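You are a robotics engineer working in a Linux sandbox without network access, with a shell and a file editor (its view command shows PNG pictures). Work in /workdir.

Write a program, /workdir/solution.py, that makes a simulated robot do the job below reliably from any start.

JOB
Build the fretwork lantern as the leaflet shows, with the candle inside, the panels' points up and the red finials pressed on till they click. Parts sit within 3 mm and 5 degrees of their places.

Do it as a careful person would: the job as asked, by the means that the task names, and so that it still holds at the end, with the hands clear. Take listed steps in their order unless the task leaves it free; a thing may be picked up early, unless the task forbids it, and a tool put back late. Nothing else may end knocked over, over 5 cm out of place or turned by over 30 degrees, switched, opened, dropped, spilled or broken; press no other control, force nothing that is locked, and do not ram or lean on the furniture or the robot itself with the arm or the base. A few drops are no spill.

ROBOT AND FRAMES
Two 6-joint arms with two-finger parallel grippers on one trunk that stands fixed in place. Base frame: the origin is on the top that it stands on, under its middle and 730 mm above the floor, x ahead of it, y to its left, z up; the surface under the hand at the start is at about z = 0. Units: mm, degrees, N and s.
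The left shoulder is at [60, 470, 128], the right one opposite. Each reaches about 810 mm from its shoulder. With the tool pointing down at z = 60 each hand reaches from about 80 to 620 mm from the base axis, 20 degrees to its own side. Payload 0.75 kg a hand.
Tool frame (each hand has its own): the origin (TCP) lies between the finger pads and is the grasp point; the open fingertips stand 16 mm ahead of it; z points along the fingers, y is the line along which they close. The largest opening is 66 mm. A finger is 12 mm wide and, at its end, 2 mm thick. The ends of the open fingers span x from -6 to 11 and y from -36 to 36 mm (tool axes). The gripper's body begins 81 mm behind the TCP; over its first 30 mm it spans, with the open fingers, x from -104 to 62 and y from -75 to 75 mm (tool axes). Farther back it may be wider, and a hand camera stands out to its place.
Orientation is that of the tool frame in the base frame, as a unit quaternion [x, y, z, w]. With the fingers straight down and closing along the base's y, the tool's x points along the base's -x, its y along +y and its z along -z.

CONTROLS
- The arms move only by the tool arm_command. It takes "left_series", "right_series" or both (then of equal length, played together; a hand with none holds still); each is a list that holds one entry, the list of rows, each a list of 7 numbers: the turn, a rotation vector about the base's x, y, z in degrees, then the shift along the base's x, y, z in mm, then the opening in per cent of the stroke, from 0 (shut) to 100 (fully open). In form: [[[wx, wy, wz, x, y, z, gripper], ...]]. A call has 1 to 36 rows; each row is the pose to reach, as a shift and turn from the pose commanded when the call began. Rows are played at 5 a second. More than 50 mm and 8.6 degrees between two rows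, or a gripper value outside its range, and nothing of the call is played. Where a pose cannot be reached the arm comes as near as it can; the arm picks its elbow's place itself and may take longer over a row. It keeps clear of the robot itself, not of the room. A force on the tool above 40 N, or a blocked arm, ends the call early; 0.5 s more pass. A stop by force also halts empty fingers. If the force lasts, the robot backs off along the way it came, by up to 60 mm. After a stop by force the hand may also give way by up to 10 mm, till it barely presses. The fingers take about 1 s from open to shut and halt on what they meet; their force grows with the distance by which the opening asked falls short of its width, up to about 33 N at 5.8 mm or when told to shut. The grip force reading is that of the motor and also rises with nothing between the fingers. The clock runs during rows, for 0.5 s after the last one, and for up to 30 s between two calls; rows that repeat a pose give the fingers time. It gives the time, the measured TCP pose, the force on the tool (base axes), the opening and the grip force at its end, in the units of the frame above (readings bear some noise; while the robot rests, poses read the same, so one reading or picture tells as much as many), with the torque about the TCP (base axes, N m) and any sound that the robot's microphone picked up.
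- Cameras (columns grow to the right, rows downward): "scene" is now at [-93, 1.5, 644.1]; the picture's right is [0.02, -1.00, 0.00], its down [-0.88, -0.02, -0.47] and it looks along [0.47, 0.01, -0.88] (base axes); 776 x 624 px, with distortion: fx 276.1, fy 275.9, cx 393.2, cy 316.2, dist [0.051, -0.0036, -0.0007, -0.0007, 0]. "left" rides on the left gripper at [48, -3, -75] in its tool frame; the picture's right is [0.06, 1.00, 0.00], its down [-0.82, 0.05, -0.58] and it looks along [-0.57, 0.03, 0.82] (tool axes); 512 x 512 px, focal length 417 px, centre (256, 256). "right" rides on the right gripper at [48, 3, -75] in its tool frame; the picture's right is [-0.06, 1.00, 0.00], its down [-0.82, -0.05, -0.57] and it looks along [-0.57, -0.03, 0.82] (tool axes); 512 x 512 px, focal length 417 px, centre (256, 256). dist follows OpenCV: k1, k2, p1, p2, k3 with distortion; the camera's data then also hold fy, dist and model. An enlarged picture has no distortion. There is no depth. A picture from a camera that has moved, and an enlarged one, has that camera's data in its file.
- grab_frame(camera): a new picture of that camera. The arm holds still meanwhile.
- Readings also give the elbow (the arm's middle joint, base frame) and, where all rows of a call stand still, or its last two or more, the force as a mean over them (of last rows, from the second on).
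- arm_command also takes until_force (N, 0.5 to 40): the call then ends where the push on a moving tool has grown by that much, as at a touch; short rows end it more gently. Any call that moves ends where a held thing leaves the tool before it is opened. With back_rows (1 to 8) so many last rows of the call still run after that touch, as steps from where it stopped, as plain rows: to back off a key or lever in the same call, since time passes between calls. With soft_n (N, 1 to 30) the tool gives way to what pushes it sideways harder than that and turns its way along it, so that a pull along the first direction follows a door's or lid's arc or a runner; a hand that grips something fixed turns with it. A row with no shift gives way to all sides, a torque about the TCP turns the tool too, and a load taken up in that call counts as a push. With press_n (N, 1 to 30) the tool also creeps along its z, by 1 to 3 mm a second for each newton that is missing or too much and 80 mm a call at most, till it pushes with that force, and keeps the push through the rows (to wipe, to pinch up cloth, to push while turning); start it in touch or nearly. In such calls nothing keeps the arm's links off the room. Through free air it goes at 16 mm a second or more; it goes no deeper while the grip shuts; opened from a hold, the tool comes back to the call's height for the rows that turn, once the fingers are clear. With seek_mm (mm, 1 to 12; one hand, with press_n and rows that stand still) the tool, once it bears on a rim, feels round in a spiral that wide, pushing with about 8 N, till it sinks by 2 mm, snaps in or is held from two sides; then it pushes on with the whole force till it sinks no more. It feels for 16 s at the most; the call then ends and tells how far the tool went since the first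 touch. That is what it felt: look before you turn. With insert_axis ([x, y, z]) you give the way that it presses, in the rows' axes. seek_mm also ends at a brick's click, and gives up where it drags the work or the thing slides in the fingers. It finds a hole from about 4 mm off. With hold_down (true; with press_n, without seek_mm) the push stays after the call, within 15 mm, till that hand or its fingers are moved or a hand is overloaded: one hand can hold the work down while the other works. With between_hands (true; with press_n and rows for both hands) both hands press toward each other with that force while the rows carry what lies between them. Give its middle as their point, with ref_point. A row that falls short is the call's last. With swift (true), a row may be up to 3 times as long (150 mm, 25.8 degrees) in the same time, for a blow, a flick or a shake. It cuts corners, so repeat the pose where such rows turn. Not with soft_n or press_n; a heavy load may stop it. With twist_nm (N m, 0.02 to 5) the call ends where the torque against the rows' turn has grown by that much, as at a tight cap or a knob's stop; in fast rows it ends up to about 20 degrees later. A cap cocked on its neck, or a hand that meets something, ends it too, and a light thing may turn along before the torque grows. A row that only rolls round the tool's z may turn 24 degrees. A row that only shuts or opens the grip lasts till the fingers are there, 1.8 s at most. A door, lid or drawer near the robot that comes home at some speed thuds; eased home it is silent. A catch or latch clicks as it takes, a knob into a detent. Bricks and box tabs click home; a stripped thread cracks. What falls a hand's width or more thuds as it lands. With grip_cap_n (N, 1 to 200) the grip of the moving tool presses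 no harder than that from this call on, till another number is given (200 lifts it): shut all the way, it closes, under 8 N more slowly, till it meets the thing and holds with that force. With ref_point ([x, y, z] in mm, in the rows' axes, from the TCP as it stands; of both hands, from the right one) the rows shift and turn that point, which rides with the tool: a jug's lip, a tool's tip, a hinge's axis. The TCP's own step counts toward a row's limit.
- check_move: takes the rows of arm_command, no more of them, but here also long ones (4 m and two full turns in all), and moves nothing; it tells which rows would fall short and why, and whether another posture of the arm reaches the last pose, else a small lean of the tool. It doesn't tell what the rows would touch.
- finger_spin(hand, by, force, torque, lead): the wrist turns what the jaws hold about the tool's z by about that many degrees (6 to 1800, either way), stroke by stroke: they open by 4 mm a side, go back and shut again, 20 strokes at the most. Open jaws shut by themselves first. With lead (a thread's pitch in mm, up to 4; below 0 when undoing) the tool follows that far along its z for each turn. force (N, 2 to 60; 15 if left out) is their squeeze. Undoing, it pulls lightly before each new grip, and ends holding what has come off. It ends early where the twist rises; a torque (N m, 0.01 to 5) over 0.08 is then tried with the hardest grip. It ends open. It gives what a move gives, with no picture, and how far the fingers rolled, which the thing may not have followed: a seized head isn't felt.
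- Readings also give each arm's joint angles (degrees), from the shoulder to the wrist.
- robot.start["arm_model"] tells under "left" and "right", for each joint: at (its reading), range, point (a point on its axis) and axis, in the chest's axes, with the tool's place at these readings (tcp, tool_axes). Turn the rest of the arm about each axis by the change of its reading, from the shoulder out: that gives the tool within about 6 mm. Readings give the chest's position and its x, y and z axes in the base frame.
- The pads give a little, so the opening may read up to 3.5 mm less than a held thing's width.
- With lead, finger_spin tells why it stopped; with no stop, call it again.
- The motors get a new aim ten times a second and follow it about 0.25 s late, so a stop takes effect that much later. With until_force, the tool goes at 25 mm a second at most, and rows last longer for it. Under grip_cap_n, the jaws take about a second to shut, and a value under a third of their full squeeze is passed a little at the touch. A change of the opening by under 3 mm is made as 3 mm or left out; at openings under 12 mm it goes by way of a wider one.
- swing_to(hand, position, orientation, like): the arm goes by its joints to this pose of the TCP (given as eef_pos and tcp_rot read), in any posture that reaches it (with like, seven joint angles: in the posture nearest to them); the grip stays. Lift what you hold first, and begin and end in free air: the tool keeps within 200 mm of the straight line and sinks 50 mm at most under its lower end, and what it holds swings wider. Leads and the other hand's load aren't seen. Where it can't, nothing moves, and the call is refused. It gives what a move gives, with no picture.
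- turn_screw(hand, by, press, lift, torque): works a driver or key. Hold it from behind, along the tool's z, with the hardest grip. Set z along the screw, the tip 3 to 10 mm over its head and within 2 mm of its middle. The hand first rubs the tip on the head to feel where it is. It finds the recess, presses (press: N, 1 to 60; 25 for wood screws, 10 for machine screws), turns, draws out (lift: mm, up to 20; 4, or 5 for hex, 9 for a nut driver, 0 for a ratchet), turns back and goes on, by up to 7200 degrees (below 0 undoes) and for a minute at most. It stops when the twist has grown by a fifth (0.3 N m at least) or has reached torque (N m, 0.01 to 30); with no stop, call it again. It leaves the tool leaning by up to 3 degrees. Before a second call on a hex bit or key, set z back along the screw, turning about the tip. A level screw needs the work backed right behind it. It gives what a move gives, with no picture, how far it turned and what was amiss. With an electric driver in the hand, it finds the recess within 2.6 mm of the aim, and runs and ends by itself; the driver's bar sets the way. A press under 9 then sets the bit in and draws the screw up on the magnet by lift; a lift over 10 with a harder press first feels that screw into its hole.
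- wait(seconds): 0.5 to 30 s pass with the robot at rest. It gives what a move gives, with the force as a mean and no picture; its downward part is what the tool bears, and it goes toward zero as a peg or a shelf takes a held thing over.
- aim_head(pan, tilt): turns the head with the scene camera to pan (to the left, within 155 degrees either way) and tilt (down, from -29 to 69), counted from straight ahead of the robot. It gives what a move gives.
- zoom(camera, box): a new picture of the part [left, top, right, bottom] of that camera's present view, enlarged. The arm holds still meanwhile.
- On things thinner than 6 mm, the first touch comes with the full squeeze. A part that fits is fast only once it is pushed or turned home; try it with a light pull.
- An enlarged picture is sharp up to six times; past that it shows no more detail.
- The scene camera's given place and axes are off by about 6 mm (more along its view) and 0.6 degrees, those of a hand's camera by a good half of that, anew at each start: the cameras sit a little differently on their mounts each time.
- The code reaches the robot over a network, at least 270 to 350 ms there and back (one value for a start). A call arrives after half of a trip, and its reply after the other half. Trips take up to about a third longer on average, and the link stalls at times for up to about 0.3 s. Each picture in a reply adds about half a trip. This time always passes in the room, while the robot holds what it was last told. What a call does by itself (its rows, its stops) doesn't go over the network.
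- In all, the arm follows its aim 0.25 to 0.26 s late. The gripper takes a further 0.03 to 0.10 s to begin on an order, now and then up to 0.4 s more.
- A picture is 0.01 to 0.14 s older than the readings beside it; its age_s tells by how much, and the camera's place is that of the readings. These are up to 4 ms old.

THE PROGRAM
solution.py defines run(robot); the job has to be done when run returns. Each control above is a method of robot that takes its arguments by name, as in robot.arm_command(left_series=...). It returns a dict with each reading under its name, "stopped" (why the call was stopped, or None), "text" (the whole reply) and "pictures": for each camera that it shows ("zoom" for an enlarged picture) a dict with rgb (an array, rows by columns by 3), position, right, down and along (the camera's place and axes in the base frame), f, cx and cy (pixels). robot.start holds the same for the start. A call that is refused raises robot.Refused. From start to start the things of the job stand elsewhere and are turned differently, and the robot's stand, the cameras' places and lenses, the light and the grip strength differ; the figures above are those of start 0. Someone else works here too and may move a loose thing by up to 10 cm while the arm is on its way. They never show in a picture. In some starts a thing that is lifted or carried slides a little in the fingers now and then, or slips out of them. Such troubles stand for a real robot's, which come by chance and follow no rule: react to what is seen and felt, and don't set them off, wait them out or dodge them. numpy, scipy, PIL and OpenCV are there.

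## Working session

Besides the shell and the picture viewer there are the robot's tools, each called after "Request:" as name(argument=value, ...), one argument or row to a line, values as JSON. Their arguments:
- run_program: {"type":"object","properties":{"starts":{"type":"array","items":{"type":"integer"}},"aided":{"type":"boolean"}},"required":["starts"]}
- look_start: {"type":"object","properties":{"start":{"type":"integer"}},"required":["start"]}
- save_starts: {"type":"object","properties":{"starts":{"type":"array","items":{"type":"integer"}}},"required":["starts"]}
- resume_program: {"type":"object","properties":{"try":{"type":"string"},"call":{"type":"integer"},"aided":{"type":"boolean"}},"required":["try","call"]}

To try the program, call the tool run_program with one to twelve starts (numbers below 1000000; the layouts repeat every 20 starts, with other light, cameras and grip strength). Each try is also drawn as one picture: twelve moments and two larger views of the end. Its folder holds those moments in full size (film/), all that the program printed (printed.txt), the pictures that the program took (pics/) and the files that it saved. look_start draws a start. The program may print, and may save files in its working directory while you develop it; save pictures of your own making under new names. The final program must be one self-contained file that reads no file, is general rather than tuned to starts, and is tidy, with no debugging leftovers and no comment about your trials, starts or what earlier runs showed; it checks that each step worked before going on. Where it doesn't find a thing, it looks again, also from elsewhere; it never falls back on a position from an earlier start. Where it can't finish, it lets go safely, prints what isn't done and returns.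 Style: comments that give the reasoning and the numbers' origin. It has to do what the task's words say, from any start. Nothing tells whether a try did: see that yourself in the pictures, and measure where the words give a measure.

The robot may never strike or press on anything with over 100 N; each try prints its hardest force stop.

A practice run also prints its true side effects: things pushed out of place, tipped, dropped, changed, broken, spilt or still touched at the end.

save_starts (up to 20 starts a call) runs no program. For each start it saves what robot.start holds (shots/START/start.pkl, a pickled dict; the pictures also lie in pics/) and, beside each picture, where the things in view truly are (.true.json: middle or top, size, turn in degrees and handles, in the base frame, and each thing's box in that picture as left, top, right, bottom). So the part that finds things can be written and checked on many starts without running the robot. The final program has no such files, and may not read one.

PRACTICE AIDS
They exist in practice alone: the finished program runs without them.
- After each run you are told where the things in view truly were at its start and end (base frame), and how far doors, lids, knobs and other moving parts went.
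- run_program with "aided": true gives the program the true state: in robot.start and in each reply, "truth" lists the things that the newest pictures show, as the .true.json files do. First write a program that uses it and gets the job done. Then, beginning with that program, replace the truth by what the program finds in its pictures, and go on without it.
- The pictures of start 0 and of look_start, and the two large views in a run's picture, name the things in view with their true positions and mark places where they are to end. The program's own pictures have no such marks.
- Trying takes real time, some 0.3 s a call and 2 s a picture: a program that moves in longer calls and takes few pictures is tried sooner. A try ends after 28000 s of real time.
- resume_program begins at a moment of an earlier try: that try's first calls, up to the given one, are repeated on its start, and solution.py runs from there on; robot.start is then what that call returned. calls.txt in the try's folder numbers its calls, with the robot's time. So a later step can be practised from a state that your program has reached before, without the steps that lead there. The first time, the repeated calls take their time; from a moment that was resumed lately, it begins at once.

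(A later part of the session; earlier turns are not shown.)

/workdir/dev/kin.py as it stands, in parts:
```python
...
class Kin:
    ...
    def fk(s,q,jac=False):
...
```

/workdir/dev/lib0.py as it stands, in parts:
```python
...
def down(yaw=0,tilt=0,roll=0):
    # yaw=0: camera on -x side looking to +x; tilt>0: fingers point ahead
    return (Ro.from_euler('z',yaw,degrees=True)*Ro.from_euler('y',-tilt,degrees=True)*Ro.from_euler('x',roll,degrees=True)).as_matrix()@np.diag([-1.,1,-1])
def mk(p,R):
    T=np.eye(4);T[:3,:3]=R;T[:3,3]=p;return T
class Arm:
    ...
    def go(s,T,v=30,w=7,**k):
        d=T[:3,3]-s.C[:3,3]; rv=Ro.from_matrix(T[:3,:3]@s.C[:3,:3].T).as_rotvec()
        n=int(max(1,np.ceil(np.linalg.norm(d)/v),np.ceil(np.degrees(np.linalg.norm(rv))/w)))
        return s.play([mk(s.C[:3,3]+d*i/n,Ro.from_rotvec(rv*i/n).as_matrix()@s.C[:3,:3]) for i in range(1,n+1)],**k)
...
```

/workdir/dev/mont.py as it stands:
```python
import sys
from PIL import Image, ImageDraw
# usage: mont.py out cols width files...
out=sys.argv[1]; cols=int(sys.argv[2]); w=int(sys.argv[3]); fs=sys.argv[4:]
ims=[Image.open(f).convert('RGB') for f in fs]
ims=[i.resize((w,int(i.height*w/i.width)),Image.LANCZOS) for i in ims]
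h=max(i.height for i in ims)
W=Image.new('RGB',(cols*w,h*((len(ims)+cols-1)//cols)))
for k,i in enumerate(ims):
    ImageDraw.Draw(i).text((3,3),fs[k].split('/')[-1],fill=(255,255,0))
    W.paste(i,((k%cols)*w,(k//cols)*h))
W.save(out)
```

```bash
cd /workdir; cat > solution.py <<'EOF'
import sys,re; sys.path.insert(0,'/workdir/dev')
from lib0 import *
def run(robot):
    log=[]
    L=Arm(robot,'left',log); R=Arm(robot,'right',log)
    L.go(mk([300,400,250],down(0)))
    R.go(mk([250,-200,200],down(50)))
    def chk(A,T):
        row=list(map(float,np.r_[Ro.from_matrix(T[:3,:3]@A.C[:3,:3].T).as_rotvec(degrees=True),T[:3,3]-A.C[:3,3],100]))
        t=robot.check_move(**{A.n+'_series':[[row]]})['text']
        if 'every row' in t: return 'ok'
        if 'no clear' in t: return '--'
        print('   ',t)
        return 'ot'
    for sh,el,wr in ((-50,130,90),(-20,120,80),(0,110,70),(20,90,70),(40,60,80),(60,20,100),(-20,60,60)):
        print(sh,el,wr,R.K.fk([90,sh,el,0,wr,0])[:3,3],' '.join('%d:%s'%(w,chk(R,R.K.fk([w,sh,el,0,wr,0]))) for w in (74,76,78,82,90,100,110,120,135,150,170)))
    for sh,el,wr in ((0,110,70),):
        print(sh,el,wr,' '.join('%d:%s'%(w,chk(R,R.K.fk([w,sh,el,0,wr,0]))) for w in (-30,-50,-70,-80,-90,-110,-130,-150)))
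    for p in [(-69,-99,18),(20,-196,18),(75,-27,60)]:
        T=mk(p,down(100))
        try:
            r=robot.swing_to(hand='right',position=[p[0],p[1],p[2]+100],orientation=list(Ro.from_matrix(T[:3,:3]).as_quat()))
            print(r['text'])
        except robot.Refused as e: print('refused',e)
EOF
```

```text
(no output)
```

Request:
run_program(
  starts=[15],
)

```text
start 15: the program ran to its end; ended at 37 s after 90 calls; force stops 0; side effects: none; picture: runs/007_start15/film.png
truly, at the start (base frame, mm): lantern foot middle [58.0, 261.0, 11.0], turned 128.0 degrees; grooved post middle [173.0, 336.0, 75.0], turned 0.0 degrees; fretwork panel middle [303.0, 322.0, 56.0], turned 0.0 degrees; grooved post middle [173.0, 282.0, 75.0], turned 90.0 degrees; fretwork panel middle [303.0, 268.0, 56.0], turned 0.0 degrees; grooved post middle [173.0, 228.0, 75.0], turned -90.0 degrees; fretwork panel middle [303.0, 218.0, 56.0], turned 0.0 degrees; grooved post middle [173.0, 174.0, 75.0], turned 0.0 degrees; fretwork panel middle [303.0, 168.0, 56.0], turned 0.0 degrees; brass candle cup middle [267.0, -46.0, 7.0], turned -84.0 degrees; votive candle middle [199.0, -188.0, 20.0], turned -133.0 degrees; lantern roof middle [343.0, -154.0, 17.0], turned -91.0 degrees; brass cowl middle [195.0, -318.0, 20.0], turned 153.0 degrees; wooden finial middle [254.0, 89.0, 12.0], turned 61.0 degrees; wooden finial middle [-69.0, -99.0, 12.0], turned 172.0 degrees; wooden finial middle [140.0, -104.0, 12.0], turned 70.0 degrees
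truly, at the end (base frame, mm): lantern foot middle [58.0, 261.0, 11.0], turned 128.0 degrees; grooved post middle [173.0, 336.0, 75.0], turned 0.0 degrees; fretwork panel middle [303.0, 322.0, 56.0], turned 0.0 degrees; grooved post middle [173.0, 282.0, 75.0], turned 90.0 degrees; fretwork panel middle [303.0, 268.0, 56.0], turned 0.0 degrees; grooved post middle [173.0, 228.0, 75.0], turned -90.0 degrees; fretwork panel middle [303.0, 218.0, 56.0], turned 0.0 degrees; grooved post middle [173.0, 174.0, 75.0], turned 0.0 degrees; fretwork panel middle [303.0, 168.0, 56.0], turned 0.0 degrees; brass candle cup middle [267.0, -46.0, 7.0], turned -84.0 degrees; votive candle middle [199.0, -188.0, 20.0], turned -133.0 degrees; lantern roof middle [343.0, -154.0, 17.0], turned -91.0 degrees; brass cowl middle [195.0, -318.0, 20.0], turned 153.0 degrees; wooden finial middle [254.0, 89.0, 12.0], turned 61.0 degrees; wooden finial middle [-69.0, -99.0, 12.0], turned 172.0 degrees; wooden finial middle [140.0, -104.0, 12.0], turned 70.0 degrees
-50 130 90 [  59.93 -331.55  222.01] 74:ok 76:ok 78:ok 82:-- 90:-- 100:-- 110:-- 120:-- 135:-- 150:-- 170:--
-20 120 80 [  59.93 -221.32  178.6 ] 74:ok 76:ok 78:ok 82:-- 90:-- 100:-- 110:-- 120:-- 135:-- 150:-- 170:--
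0 110 70 [  59.93 -128.64  125.8 ] 74:ok 76:ok 78:-- 82:-- 90:-- 100:-- 110:-- 120:-- 135:-- 150:-- 170:--
20 90 70 [ 59.93 -29.62  87.33] 74:ok 76:ok 78:-- 82:-- 90:-- 100:-- 110:-- 120:-- 135:-- 150:-- 170:--
40 60 80 [59.94 63.79 67.83] 74:ok 76:ok 78:-- 82:-- 90:-- 100:-- 110:-- 120:-- 135:-- 150:-- 170:--
60 20 100 [ 59.94 114.9   78.9 ] 74:ok 76:ok 78:-- 82:-- 90:-- 100:-- 110:-- 120:-- 135:-- 150:-- 170:--
-20 60 60 [  59.93 -127.3   625.61] 74:ok 76:ok 78:ok 82:-- 90:-- 100:-- 110:-- 120:-- 135:-- 150:-- 170:--
0 110 70 -30:ok -50:ok -70:-- -80:-- -90:-- -110:-- -130:-- -150:--
refused it found no way there; nothing moved
refused it found no way there; nothing moved
refused it found no way there; nothing moved
```

```bash
cd /workdir; cat > /tmp/a.py <<'EOF'
import pickle,json,cv2,numpy as np
lay={}
for s in range(20):
    st=pickle.load(open(f'shots/{s}/start.pkl','rb')); p=st['pictures']['scene']
    im=p['rgb'].astype(float); r,g,b=im[...,0],im[...,1],im[...,2]
    m=((r>1.9*g)&(r>1.6*b)&(b>0.8*g)&(r>60)).astype(np.uint8)
    n,l,stt,c=cv2.connectedComponentsWithStats(m)
    K=np.array([[p['f'],0,p['cx']],[0,p.get('fy',p['f']),p['cy']],[0,0,1]])
    T=json.load(open(f'shots/{s}/pics/000_scene.true.json'))['things']
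    items=[(t['name'].split()[-1],t['centre'][:2]) for t in T if t['name'].split()[-1] in('cup','cowl','candle','finial','foot')]
    for i in range(1,n):
        if stt[i,4]<15: continue
        u=cv2.undistortPoints(c[i].reshape(1,1,2)+.5,K,np.array(p.get('dist',[0]*5)))[0,0]
        d=p['right']*u[0]+p['down']*u[1]+p['along']; X=p['position']+d*(12-p['position'][2])/d[2]
        if X[0]<520 and abs(X[1])<450 and all(np.hypot(*(X[:2]-q))>25 for nme,q in items if nme=='finial') : items.append(('fin?',[round(X[0]),round(X[1])]))
    out=[]
    for nme,(x,y) in items:
        def beyond(y): return -((x-60)*np.sin(np.radians(76))-(y+470)*np.cos(np.radians(76)))
        bb=min(beyond(y),beyond(-y)); rr=np.hypot(x-60,470-abs(y))
        if bb>0 or rr<170 or nme=='fin?': out.append('%s(%d,%d) b=%d r=%d'%(nme,x,y,bb,rr))
    print(s,p['rgb'].shape,round(p['f']),p['position'],st['head pan, tilt'],[round(st['pictures'][k]['f']) for k in('left','right')],out)
EOF
python3 /tmp/a.py
```

```text
0 (624, 776, 3) 276 [-93.    1.5 644.1] [1.3, 62.1] [417, 417] ['cowl(40,-316) b=56 r=155', 'fin?(246,-117) b=-95 r=399']
1 (624, 776, 3) 280 [-100.2   -1.1  638.1] [-1.0, 67.4] [417, 417] ['cup(96,53) b=65 r=418', 'candle(109,-230) b=10 r=244', 'fin?(496,-266) b=-373 r=481']
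2 (624, 776, 3) 348 [-99.    7.3 639.3] [6.9, 66.3] [417, 417] ['foot(163,17) b=9 r=464', 'finial(20,-196) b=105 r=276', 'fin?(69,-233) b=48 r=237']
3 (624, 776, 3) 276 [-99.3   3.9 638.9] [3.7, 66.7] [417, 417] ['cup(177,-354) b=-85 r=164', 'cowl(20,-289) b=82 r=185', 'finial(98,-332) b=-3 r=143', 'finial(27,-76) b=127 r=395', 'finial(82,-84) b=72 r=386', 'fin?(111,-232) b=8 r=243']
4 (624, 776, 3) 324 [-85.9   5.  651.5] [4.0, 56.0] [417, 417] ['cup(117,-346) b=-25 r=136', 'finial(80,-181) b=50 r=289', 'finial(104,-286) b=1 r=189', 'fin?(128,8) b=45 r=466']
5 (624, 776, 3) 331 [-95.   -0.8 642.2] [-0.7, 63.6] [417, 417] ['foot(108,209) b=16 r=265', 'cowl(91,-244) b=24 r=228', 'fin?(344,-342) b=-244 r=311']
6 (624, 776, 3) 306 [-97.1   3.7 640.5] [3.3, 65.1] [417, 417] ['cup(66,-161) b=68 r=309', 'candle(149,-76) b=8 r=403', 'finial(165,-340) b=-70 r=167', 'fin?(119,-225) b=2 r=252']
7 (624, 776, 3) 371 [-9.230e+01 -2.000e-01  6.447e+02] [-0.2, 61.5] [417, 417] ['candle(109,-173) b=24 r=301', 'finial(-10,-204) b=132 r=275', 'finial(18,91) b=132 r=381', 'finial(47,-130) b=94 r=340', 'fin?(491,-131) b=-336 r=548', 'fin?(491,-185) b=-349 r=516', 'fin?(89,-250) b=25 r=221']
8 (624, 776, 3) 278 [-97.3   0.7 640.4] [0.7, 65.3] [417, 417] ['cup(71,-155) b=65 r=315', 'finial(77,145) b=62 r=325', 'finial(157,-76) b=1 r=405', 'fin?(148,-171) b=-13 r=311']
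9 (624, 776, 3) 278 [-97.3   8.  640.7] [7.3, 65.0] [417, 417] ['foot(109,232) b=10 r=242', 'fin?(264,-383) b=-176 r=221']
10 (624, 776, 3) 277 [-89.1  12.  648.8] [9.7, 58.1] [417, 417] ['cup(42,-166) b=91 r=304', 'finial(116,14) b=55 r=459', 'finial(76,-34) b=89 r=436', 'fin?(28,-249) b=84 r=223']
11 (624, 776, 3) 290 [-98.5 -10.3 640. ] [-9.5, 65.6] [417, 417] ['cowl(40,-187) b=87 r=283', 'fin?(187,-155) b=-47 r=339']
12 (624, 776, 3) 326 [-93.3   3.6 643.8] [3.1, 62.2] [417, 417] ['cup(146,-103) b=5 r=376', 'candle(96,-239) b=20 r=233', 'fin?(162,-276) b=-52 r=219']
13 (624, 776, 3) 383 [-85.1   2.7 652.2] [2.1, 55.4] [417, 417] ['fin?(150,-24) b=20 r=454']
14 (624, 776, 3) 342 [-102.     5.5  636.9] [5.5, 68.6] [417, 417] ['candle(8,-204) b=114 r=271', 'finial(43,-286) b=61 r=184', 'fin?(501,-142) b=-348 r=549', 'fin?(503,-197) b=-363 r=520', 'fin?(45,-123) b=98 r=347']
15 (624, 776, 3) 324 [-96.3   1.4 641.2] [1.2, 64.6] [417, 417] ['foot(58,261) b=52 r=209', 'finial(-69,-99) b=214 r=392', 'finial(140,-104) b=10 r=374', 'fin?(487,-121) b=-329 r=551', 'fin?(490,-175) b=-345 r=521', 'fin?(13,-267) b=94 r=208']
16 (624, 776, 3) 279 [-93.   10.2 644.7] [8.7, 61.5] [417, 417] ['cowl(108,-247) b=7 r=228', 'fin?(480,-293) b=-364 r=455']
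17 (624, 776, 3) 279 [-94.    9.5 643.8] [8.1, 62.3] [417, 417] ['finial(-29,-212) b=148 r=272', 'finial(100,-144) b=40 r=328', 'finial(112,4) b=62 r=468', 'fin?(218,-228) b=-94 r=289']
18 (624, 776, 3) 381 [-102.    -1.3  636.7] [-1.3, 68.8] [417, 417] ['finial(81,-108) b=67 r=362', 'finial(177,-390) b=-94 r=141', 'fin?(469,-169) b=-324 r=507', 'fin?(467,-224) b=-335 r=475', 'fin?(225,-181) b=-90 r=332']
19 (624, 776, 3) 365 [-95.8   1.5 641.6] [1.4, 64.2] [417, 417] ['foot(52,224) b=67 r=246', 'fin?(328,-281) b=-214 r=327']
```

View /tmp/m1.png

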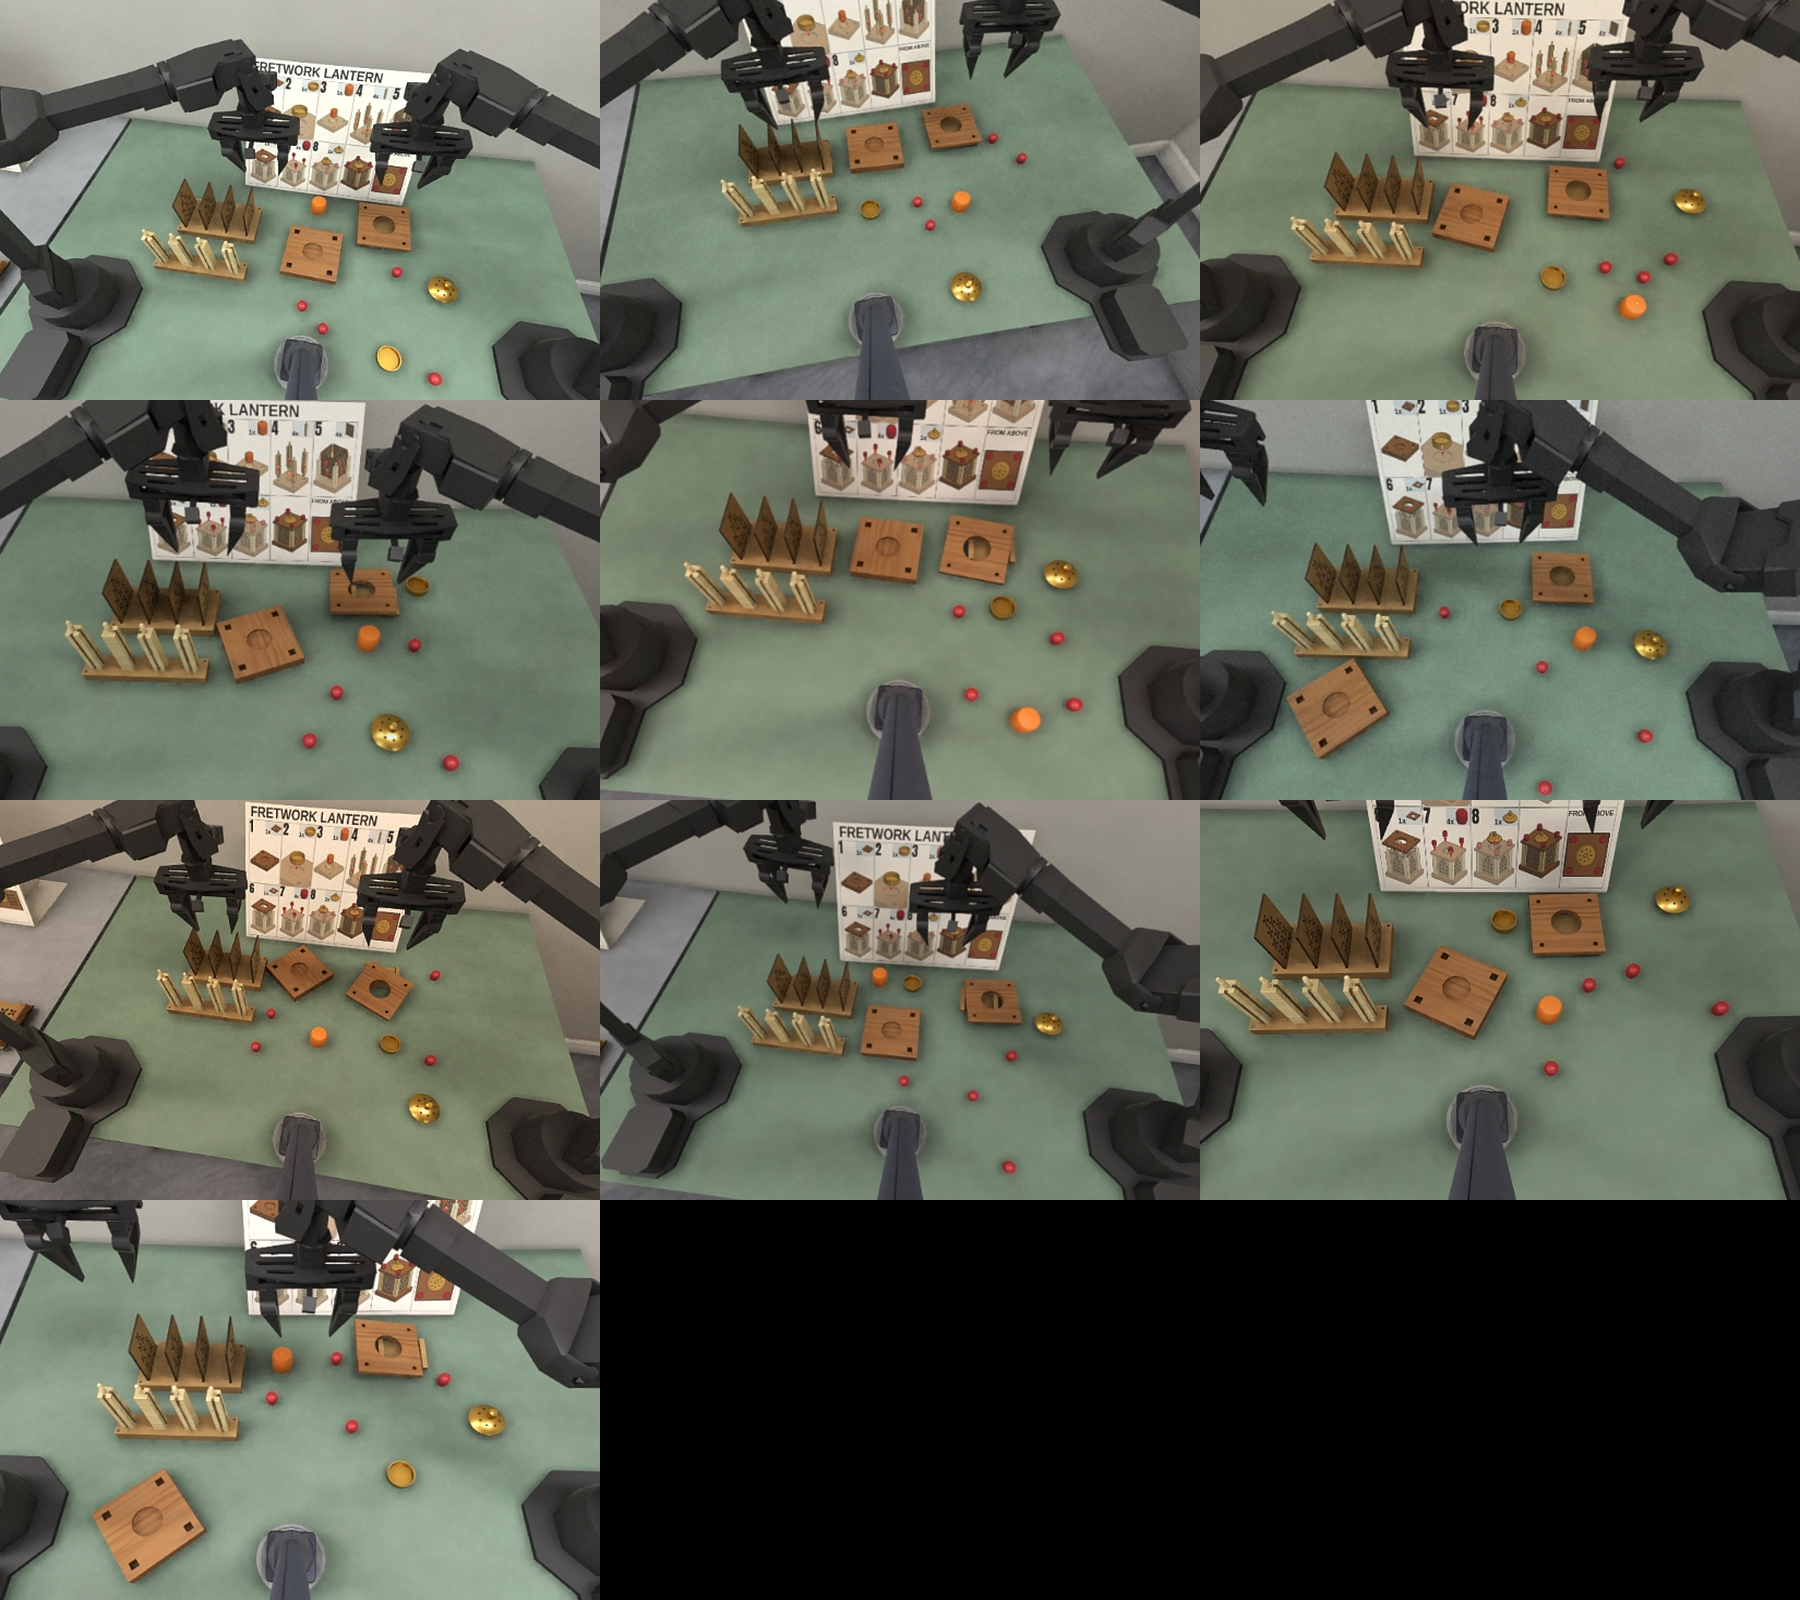

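```bash
cd /workdir
cat > dev/lib0.py <<'EOF'
"""quick exploratory helpers"""
import numpy as np, pickle, time
from scipy.spatial.transform import Rotation as Ro
np.set_printoptions(precision=2,suppress=True,linewidth=200)
J=[0,1,3,4,5,6]
def Rz(a):
    c,s=np.cos(np.radians(a)),np.sin(np.radians(a)); return np.array([[c,-s,0],[s,c,0],[0,0,1.]])
def Ry(a):
    c,s=np.cos(np.radians(a)),np.sin(np.radians(a)); return np.array([[c,0,s],[0,1.,0],[-s,0,c]])
def Rx(a):
    c,s=np.cos(np.radians(a)),np.sin(np.radians(a)); return np.array([[1.,0,0],[0,c,-s],[0,s,c]])
def down(yaw=0,tilt=0,roll=0):
    return Rz(yaw)@Ry(-tilt)@Rx(roll)@np.diag([-1.,1,-1])
def mk(p,R):
    T=np.eye(4);T[:3,:3]=R;T[:3,3]=p;return T
def pose(p,qt): return mk(p,Ro.from_quat(qt).as_matrix())
class Kin:
    L1,A1,L2,L3=305.94,11.31,300.,199.7
    def __init__(s,name):
        s.s=1 if name=='right' else -1; s.S=np.array([60,-470*s.s,128.1])
    def fk(s,q):
        R=Rz(s.s*q[0]); p=s.S+R@Ry(q[1]+s.A1)[:,2]*s.L1
        R=R@Ry(q[1]+q[2]); p=p+R[:,2]*s.L2
        R=R@Rz(s.s*q[3])@Ry(q[4])@Rz(s.s*q[5])
        return mk(p+R[:,2]*s.L3,R)
    def ik(s,T):
        w=T[:3,3]-s.L3*T[:3,2]-s.S; az=np.degrees(np.arctan2(w[1],w[0])); r=np.hypot(w[0],w[1]); d=np.linalg.norm(w)
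        if d>s.L1+s.L2: return None
        a=np.degrees(np.arctan2(r,w[2]))
        u=a-np.degrees(np.arccos((s.L1**2+d*d-s.L2**2)/(2*s.L1*d))); f=a+np.degrees(np.arccos((s.L2**2+d*d-s.L1**2)/(2*s.L2*d)))
        M=(Rz(az)@Ry(f)).T@T[:3,:3]
        return np.array([s.s*az,u-s.A1,f-u+s.A1,s.s*np.degrees(np.arctan2(M[1,2],M[0,2])),np.degrees(np.arccos(M[2,2])),s.s*np.degrees(np.arctan2(M[2,1],-M[2,0]))])
    def ok(s,T):
        q=s.ik(T)
        return q is not None and -50<q[0]<74.5 and q[1]<68 and q[2]>22 and q[4]<123 and abs(q[5])<170 and q[4]>10
class Arm:
    def __init__(s,robot,name,log):
        s.r=robot;s.n=name;s.log=log
        s.K=Kin(name)
        s.read(robot.start); s.C=s.T.copy(); s.g=100
    def read(s,r):
        s.T=pose(r[s.n+'_eef_pos'],r[s.n+'_tcp_rot']); s.q=np.array(r[s.n+'_joint angles'])[J]; s.last=r
    def play(s,Ts,g=None,**k):
        if g is not None: s.g=g
        for a in range(0,len(Ts),36):
            rows=[list(map(float,np.r_[Ro.from_matrix(T[:3,:3]@s.C[:3,:3].T).as_rotvec(degrees=True),T[:3,3]-s.C[:3,3],s.g])) for T in Ts[a:a+36]]
            r=s.r.arm_command(**{s.n+'_series':[rows]},**k)
            s.C=Ts[a:a+36][-1].copy(); s.read(r)
            s.log.append(('cmd',s.n,s.C.copy(),{a:b for a,b in r.items() if a!='pictures'}))
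            if r['stopped'] or 'out of reach' in r['text']:
                print('STOP',r['stopped'],[l for l in r['text'].split('\n') if 'reach' in l]); s.C=s.T.copy(); break
        return r
    def go(s,T,v=30,w=7,**k):
        d=T[:3,3]-s.C[:3,3]; rv=Ro.from_matrix(T[:3,:3]@s.C[:3,:3].T).as_rotvec()
        n=int(max(1,np.ceil(np.linalg.norm(d)/v),np.ceil(np.degrees(np.linalg.norm(rv))/w)))
        return s.play([mk(s.C[:3,3]+d*i/n,Ro.from_rotvec(rv*i/n).as_matrix()@s.C[:3,:3]) for i in range(1,n+1)],**k)
    def jgo(s,T,**k):
        a=s.K.ik(s.C); b=s.K.ik(T)
        for n in range(1,200):
            Ts=[s.K.fk(a+(b-a)*i/n) for i in range(n+1)]
            if all(np.linalg.norm(A[:3,3]-B[:3,3])<40 and Ro.from_matrix(A[:3,:3]@B[:3,:3].T).magnitude()<np.radians(8) for A,B in zip(Ts,Ts[1:])): break
        return s.play(Ts[1:],**k)
    def fine(s,T,n=3):
        for i in range(n):
            C=s.C.copy(); C[:3,3]+=T[:3,3]-s.T[:3,3]; C[:3,:3]=T[:3,:3]@s.T[:3,:3].T@C[:3,:3]
            s.go(C)
    def grip(s,g,**k):
        return s.play([s.C.copy()]*2,g=g,**k)
    def pic(s,box=None,cam=None):
        cam=cam or s.n
        r=s.r.zoom(camera=cam,box=[float(b) for b in box]) if box is not None else s.r.grab_frame(camera=cam)
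        p=r['pictures']['zoom' if box is not None else cam]
        s.log.append(('pic',cam,p,r.get('truth'),{a:b for a,b in s.last.items() if a!='pictures'},s.C.copy()))
        return p
def proj(p,X):
    d=np.array(X,float)-p['position']
    return np.array([p['cx']+p['f']*(d@p['right'])/(d@p['along']),p['cy']+p['f']*(d@p['down'])/(d@p['along'])])
def lift(A,h,v=10):
    C=A.C.copy(); C[2,3]+=h; return A.go(C,v=v)
EOF
cat > /tmp/a.py <<'EOF'
import sys; sys.path.insert(0,'/workdir/dev')
from lib0 import *
log=pickle.load(open('/workdir/runs/005_start0/log.pkl','rb'))
for e in log[::9]:
    if e[0]=='cmd':
        n=e[1];r=e[3];K=Kin(n);T=pose(r[n+'_eef_pos'],r[n+'_tcp_rot']);q=np.array(r[n+'_joint angles'])[J]
        print(n,q,K.ik(T)-q,K.fk(q)[:3,3]-T[:3,3])
EOF
python3 /tmp/a.py
cat > solution.py <<'EOF'
import sys,re; sys.path.insert(0,'/workdir/dev')
from lib0 import *
def run(robot):
    log=[]; t0=time.time()
    L=Arm(robot,'left',log); R=Arm(robot,'right',log)
    F=np.array([t for t in robot.start['truth'] if 'foot' in t['name']][0]['centre'])+[0,0,11]
    rng=np.random.default_rng(1)
    for A,B,home in ((L,R,[300,-330,250]),(R,L,[300,330,260])):
        B.jgo(mk(home,down(0)))
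        k=0
        while k<36:
            Rm=down(rng.uniform(-180,180),0)
            Rm=Ro.from_rotvec(np.r_[rng.normal(0,12,2),0],degrees=True).as_matrix()@Rm
            d=rng.uniform(110,190)
            T=mk(F-Rm@np.array([-25-0.1*d,0,d])+np.r_[rng.normal(0,15,2),0],Rm)
            if not A.K.ok(T) or T[2,3]<(175 if T[1,3]>70 else 135) or T[0,3]>340: continue
            k+=1
            A.jgo(T); A.play([A.C]*2); A.pic()
            if k%12==0:
                p=A.pic([156,20,356,220])
        print(time.time()-t0)
    pickle.dump(log,open('log.pkl','wb'))
EOF
```

```text
right [ 41.9 -19.  104.8   0.2  94.2  41.8] [-0.   -0.13  0.09 -0.03 -0.11 -0.  ] [ 0.06  0.19 -0.14]
left [ 53.1  11.5 101.7   1.2  67.6  51.8] [-0.03 -0.16  0.14 -0.04 -0.1   0.02] [-0.08 -0.46 -0.41]
left [ 36.9   8.6  81.9  24.6 125.3  70.7] [ 0.08 -0.18  0.11 -0.11 -0.09 -0.03] [ 0.56 -0.17 -0.24]
right [ 68.5   9.3  64.    1.1 106.5  23.5] [-0.03 -0.14  0.17 -0.09 -0.01  0.08] [-0.19  0.84 -0.1 ]
right [  69.8  -15.4  120.5  122.7   25.7 -126. ] [-0.   -0.03  0.15  0.36  0.12 -0.31] [0.08 0.3  0.3 ]
right [74.9  4.7 99.1 -0.2 76.2 74.7] [ 0.04 -0.08  0.17 -0.14 -0.18  0.21] [-0.17  0.27  0.31]
right [ 74.8  15.2 109.9   0.1  55.4  74.8] [ 0.   -0.1   0.13  0.02 -0.03  0.05] [ 0.22  0.53 -0.12]
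right [74.5  5.6 97.5 -0.3 76.9 74.3] [ 0.08 -0.02  0.07 -0.07 -0.03  0.02] [0.35 0.15 0.22]
right [ 70.3  59.1  14.6  -1.  106.8 118.4] [ 0.01  0.42 -0.89 -0.04  0.5   0.12] [-0.02  0.08 -0.19]
right [ 70.7   5.  103.8 130.6  27.4 -69.6] [ 0.01 -0.03  0.08  0.24 -0.05 -0.25] [-0.25  0.18  0.23]
```

```bash
cd /workdir; sed -i 's/305.94,11.31,300.,199.7/305.85,11.21,300.,199.7/' dev/lib0.py
```

```text
(no output)
```

Request:
run_program(
  starts=[0,3,6],
  aided=true,
)

```text
start 0: the program ran to its end; ended at 430 s after 224 calls; force stops 0; side effects: none; picture: runs/008_start0/film.png
truly, at the start (base frame, mm): lantern foot middle [220.0, 24.0, 11.0], turned 168.0 degrees; grooved post middle [173.0, 336.0, 75.0], turned 0.0 degrees; fretwork panel middle [303.0, 322.0, 56.0], turned 0.0 degrees; grooved post middle [173.0, 282.0, 75.0], turned 90.0 degrees; fretwork panel middle [303.0, 268.0, 56.0], turned 0.0 degrees; grooved post middle [173.0, 228.0, 75.0], turned -90.0 degrees; fretwork panel middle [303.0, 218.0, 56.0], turned 0.0 degrees; grooved post middle [173.0, 174.0, 75.0], turned 0.0 degrees; fretwork panel middle [303.0, 168.0, 56.0], turned 0.0 degrees; brass candle cup middle [429.0, -285.0, 7.0], turned 40.0 degrees; votive candle middle [160.0, -102.0, 20.0], turned -34.0 degrees; lantern roof middle [348.0, -155.0, 17.0], turned -90.0 degrees; brass cowl middle [40.0, -316.0, 20.0], turned -137.0 degrees; wooden finial middle [341.0, -352.0, 12.0], turned -132.0 degrees; wooden finial middle [384.0, 98.0, 12.0], turned -40.0 degrees; wooden finial middle [362.0, 46.0, 12.0], turned -123.0 degrees
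truly, at the end (base frame, mm): lantern foot middle [220.0, 24.0, 11.0], turned 168.0 degrees; grooved post middle [173.0, 336.0, 75.0], turned 0.0 degrees; fretwork panel middle [303.0, 322.0, 56.0], turned 0.0 degrees; grooved post middle [173.0, 282.0, 75.0], turned 90.0 degrees; fretwork panel middle [303.0, 268.0, 56.0], turned 0.0 degrees; grooved post middle [173.0, 228.0, 75.0], turned -90.0 degrees; fretwork panel middle [303.0, 218.0, 56.0], turned 0.0 degrees; grooved post middle [173.0, 174.0, 75.0], turned 0.0 degrees; fretwork panel middle [303.0, 168.0, 56.0], turned 0.0 degrees; brass candle cup middle [429.0, -285.0, 7.0], turned 40.0 degrees; votive candle middle [160.0, -102.0, 20.0], turned -34.0 degrees; lantern roof middle [348.0, -155.0, 17.0], turned -90.0 degrees; brass cowl middle [40.0, -316.0, 20.0], turned -137.0 degrees; wooden finial middle [341.0, -352.0, 12.0], turned -132.0 degrees; wooden finial middle [384.0, 98.0, 12.0], turned -40.0 degrees; wooden finial middle [249.0, -114.0, 12.0], turned 161.0 degrees
87.33668327331543
170.9154815673828

start 3: the program ran to its end; ended at 426 s after 224 calls; force stops 0; side effects: none; picture: runs/008_start3/film.png
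truly, at the start (base frame, mm): lantern foot middle [228.0, 40.0, 11.0], turned -85.0 degrees; grooved post middle [173.0, 336.0, 75.0], turned 0.0 degrees; fretwork panel middle [303.0, 322.0, 56.0], turned 0.0 degrees; grooved post middle [173.0, 282.0, 75.0], turned 90.0 degrees; fretwork panel middle [303.0, 268.0, 56.0], turned 0.0 degrees; grooved post middle [173.0, 228.0, 75.0], turned -90.0 degrees; fretwork panel middle [303.0, 218.0, 56.0], turned 0.0 degrees; grooved post middle [173.0, 174.0, 75.0], turned 0.0 degrees; fretwork panel middle [303.0, 168.0, 56.0], turned 0.0 degrees; brass candle cup middle [177.0, -354.0, 7.0], turned -34.0 degrees; votive candle middle [339.0, -47.0, 20.0], turned 141.0 degrees; lantern roof middle [348.0, -155.0, 17.0], turned -90.0 degrees; brass cowl middle [20.0, -289.0, 20.0], turned 144.0 degrees; wooden finial middle [98.0, -332.0, 12.0], turned -17.0 degrees; wooden finial middle [27.0, -76.0, 12.0], turned -121.0 degrees; wooden finial middle [82.0, -84.0, 12.0], turned 78.0 degrees
truly, at the end (base frame, mm): lantern foot middle [228.0, 40.0, 11.0], turned -85.0 degrees; grooved post middle [173.0, 336.0, 75.0], turned 0.0 degrees; fretwork panel middle [303.0, 322.0, 56.0], turned 0.0 degrees; grooved post middle [173.0, 282.0, 75.0], turned 90.0 degrees; fretwork panel middle [303.0, 268.0, 56.0], turned 0.0 degrees; grooved post middle [173.0, 228.0, 75.0], turned -90.0 degrees; fretwork panel middle [303.0, 218.0, 56.0], turned 0.0 degrees; grooved post middle [173.0, 174.0, 75.0], turned 0.0 degrees; fretwork panel middle [303.0, 168.0, 56.0], turned 0.0 degrees; brass candle cup middle [177.0, -354.0, 7.0], turned -34.0 degrees; votive candle middle [339.0, -47.0, 20.0], turned 141.0 degrees; lantern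 roof middle [348.0, -155.0, 17.0], turned -90.0 degrees; brass cowl middle [20.0, -289.0, 20.0], turned 144.0 degrees; wooden finial middle [98.0, -332.0, 12.0], turned -17.0 degrees; wooden finial middle [27.0, -76.0, 12.0], turned -121.0 degrees; wooden finial middle [82.0, -84.0, 12.0], turned 78.0 degrees
91.52164578437805
170.48121213912964

start 6: the program ran to its end; ended at 422 s after 224 calls; force stops 0; side effects: none; picture: runs/008_start6/film.png
truly, at the start (base frame, mm): lantern foot middle [190.0, 42.0, 11.0], turned -89.0 degrees; grooved post middle [173.0, 336.0, 75.0], turned 0.0 degrees; fretwork panel middle [303.0, 322.0, 56.0], turned 0.0 degrees; grooved post middle [173.0, 282.0, 75.0], turned 90.0 degrees; fretwork panel middle [303.0, 268.0, 56.0], turned 0.0 degrees; grooved post middle [173.0, 228.0, 75.0], turned -90.0 degrees; fretwork panel middle [303.0, 218.0, 56.0], turned 0.0 degrees; grooved post middle [173.0, 174.0, 75.0], turned 0.0 degrees; fretwork panel middle [303.0, 168.0, 56.0], turned 0.0 degrees; brass candle cup middle [66.0, -161.0, 7.0], turned -152.0 degrees; votive candle middle [149.0, -76.0, 20.0], turned 18.0 degrees; lantern roof middle [348.0, -155.0, 17.0], turned -90.0 degrees; brass cowl middle [316.0, 21.0, 20.0], turned 95.0 degrees; wooden finial middle [222.0, -220.0, 12.0], turned 128.0 degrees; wooden finial middle [165.0, -340.0, 12.0], turned -39.0 degrees; wooden finial middle [252.0, -292.0, 12.0], turned 70.0 degrees
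truly, at the end (base frame, mm): lantern foot middle [190.0, 42.0, 11.0], turned -89.0 degrees; grooved post middle [173.0, 336.0, 75.0], turned 0.0 degrees; fretwork panel middle [303.0, 322.0, 56.0], turned 0.0 degrees; grooved post middle [173.0, 282.0, 75.0], turned 90.0 degrees; fretwork panel middle [303.0, 268.0, 56.0], turned 0.0 degrees; grooved post middle [173.0, 228.0, 75.0], turned -90.0 degrees; fretwork panel middle [303.0, 218.0, 56.0], turned 0.0 degrees; grooved post middle [173.0, 174.0, 75.0], turned 0.0 degrees; fretwork panel middle [303.0, 168.0, 56.0], turned 0.0 degrees; brass candle cup middle [66.0, -161.0, 7.0], turned -152.0 degrees; votive candle middle [149.0, -76.0, 20.0], turned 18.0 degrees; lantern roof middle [348.0, -155.0, 17.0], turned -90.0 degrees; brass cowl middle [316.0, 21.0, 20.0], turned 95.0 degrees; wooden finial middle [222.0, -220.0, 12.0], turned 128.0 degrees; wooden finial middle [165.0, -340.0, 12.0], turned -39.0 degrees; wooden finial middle [252.0, -292.0, 12.0], turned 70.0 degrees
84.69935607910156
162.2872269153595
```

```bash
cd /workdir; ls runs; df -h /workdir /tmp; cd runs/008*; python3 /workdir/dev/mont.py /tmp/a.png 6 280 $(ls pics/*.png | grep -v 000_ | awk 'NR%4==1 || /zoom/' | head -24)
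```

```text
002_start0
003_start0
004_start0
005_start0
006_start0
007_start15
008_start0
008_start3
008_start6
Filesystem      Size  Used Avail Use% Mounted on
/dev/vda        252G  1.8G   80G   3% /
/dev/vda        252G  1.8G   80G   3% /bash: cd: too many arguments
ls: cannot access 'pics/*.png': No such file or directory
Traceback (most recent call last):
  File "/workdir/dev/mont.py", line 7, in <module>
    h=max(i.height for i in ims)
ValueError: max() iterable argument is empty
```

View /tmp/a.png

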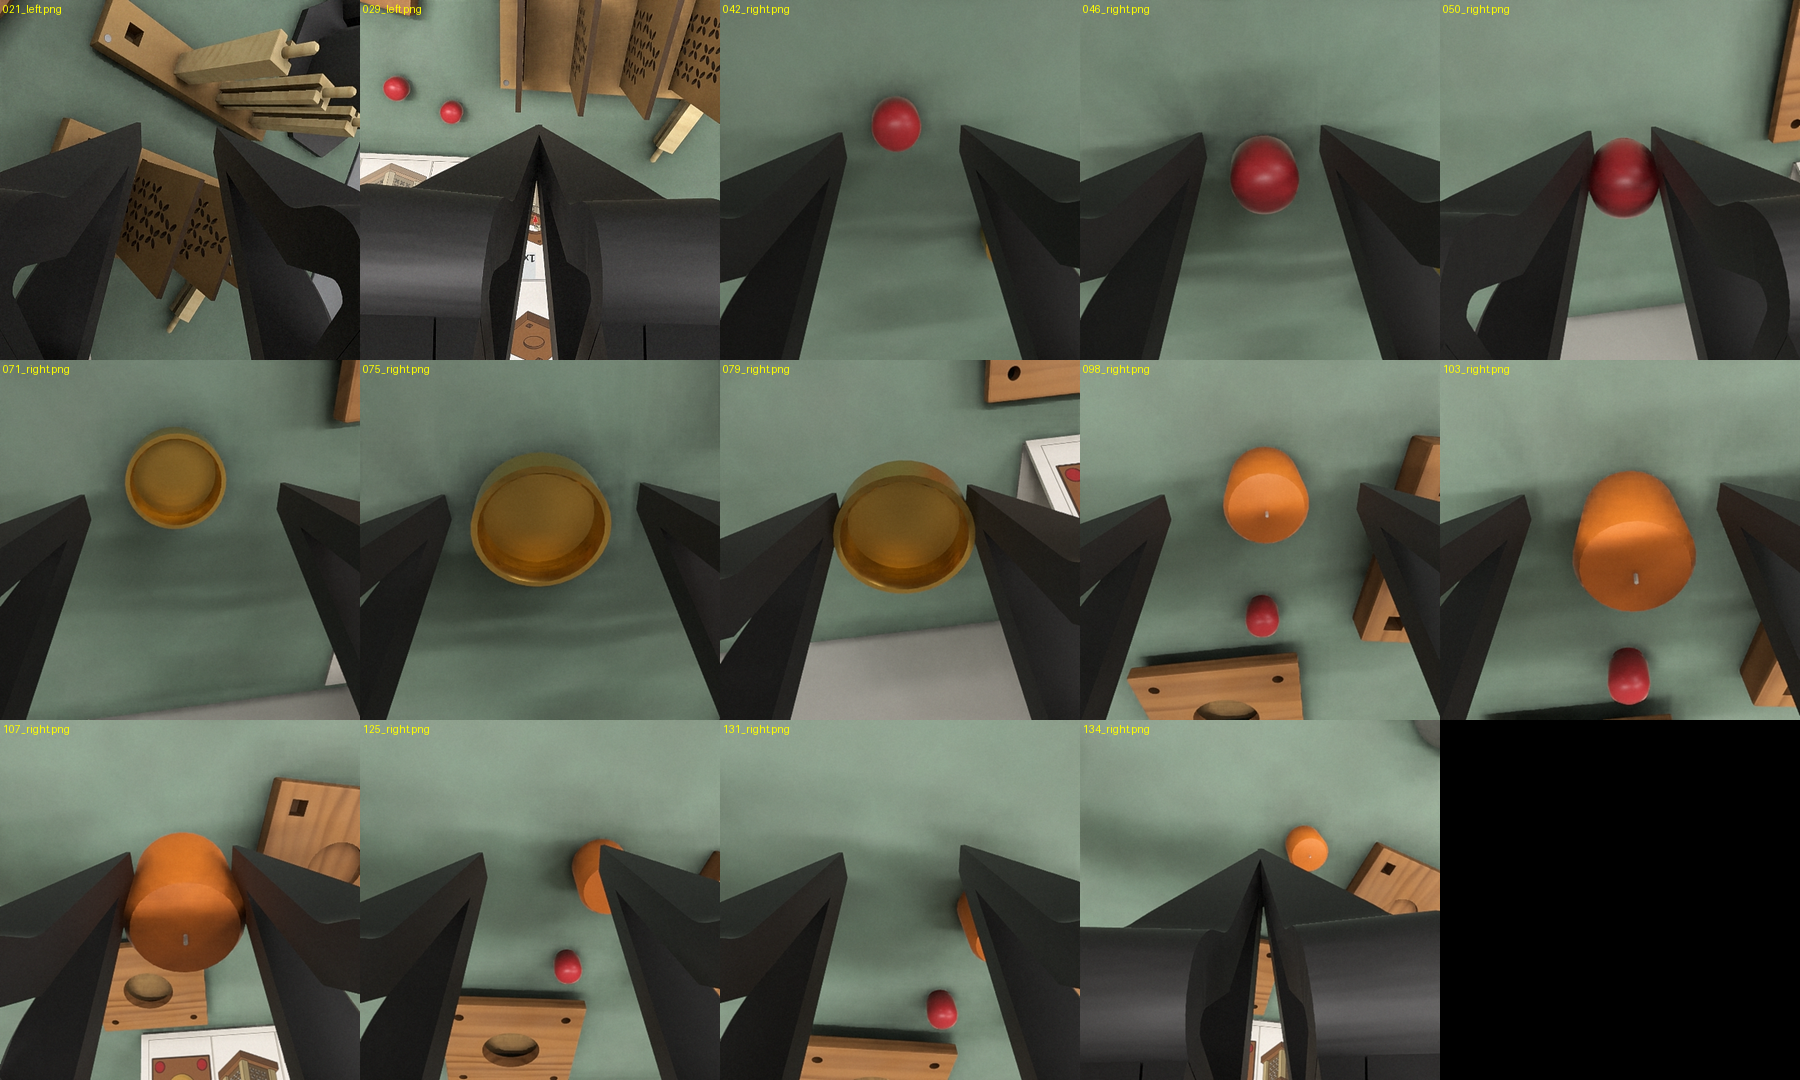

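```bash
cd /workdir/runs/008_start0; python3 /workdir/dev/mont.py /tmp/a.png 5 300 $(ls pics/*.png | grep -v 000_ | awk 'NR%8==1 || /zoom/' | head -15)
```

```text
(no output)
```

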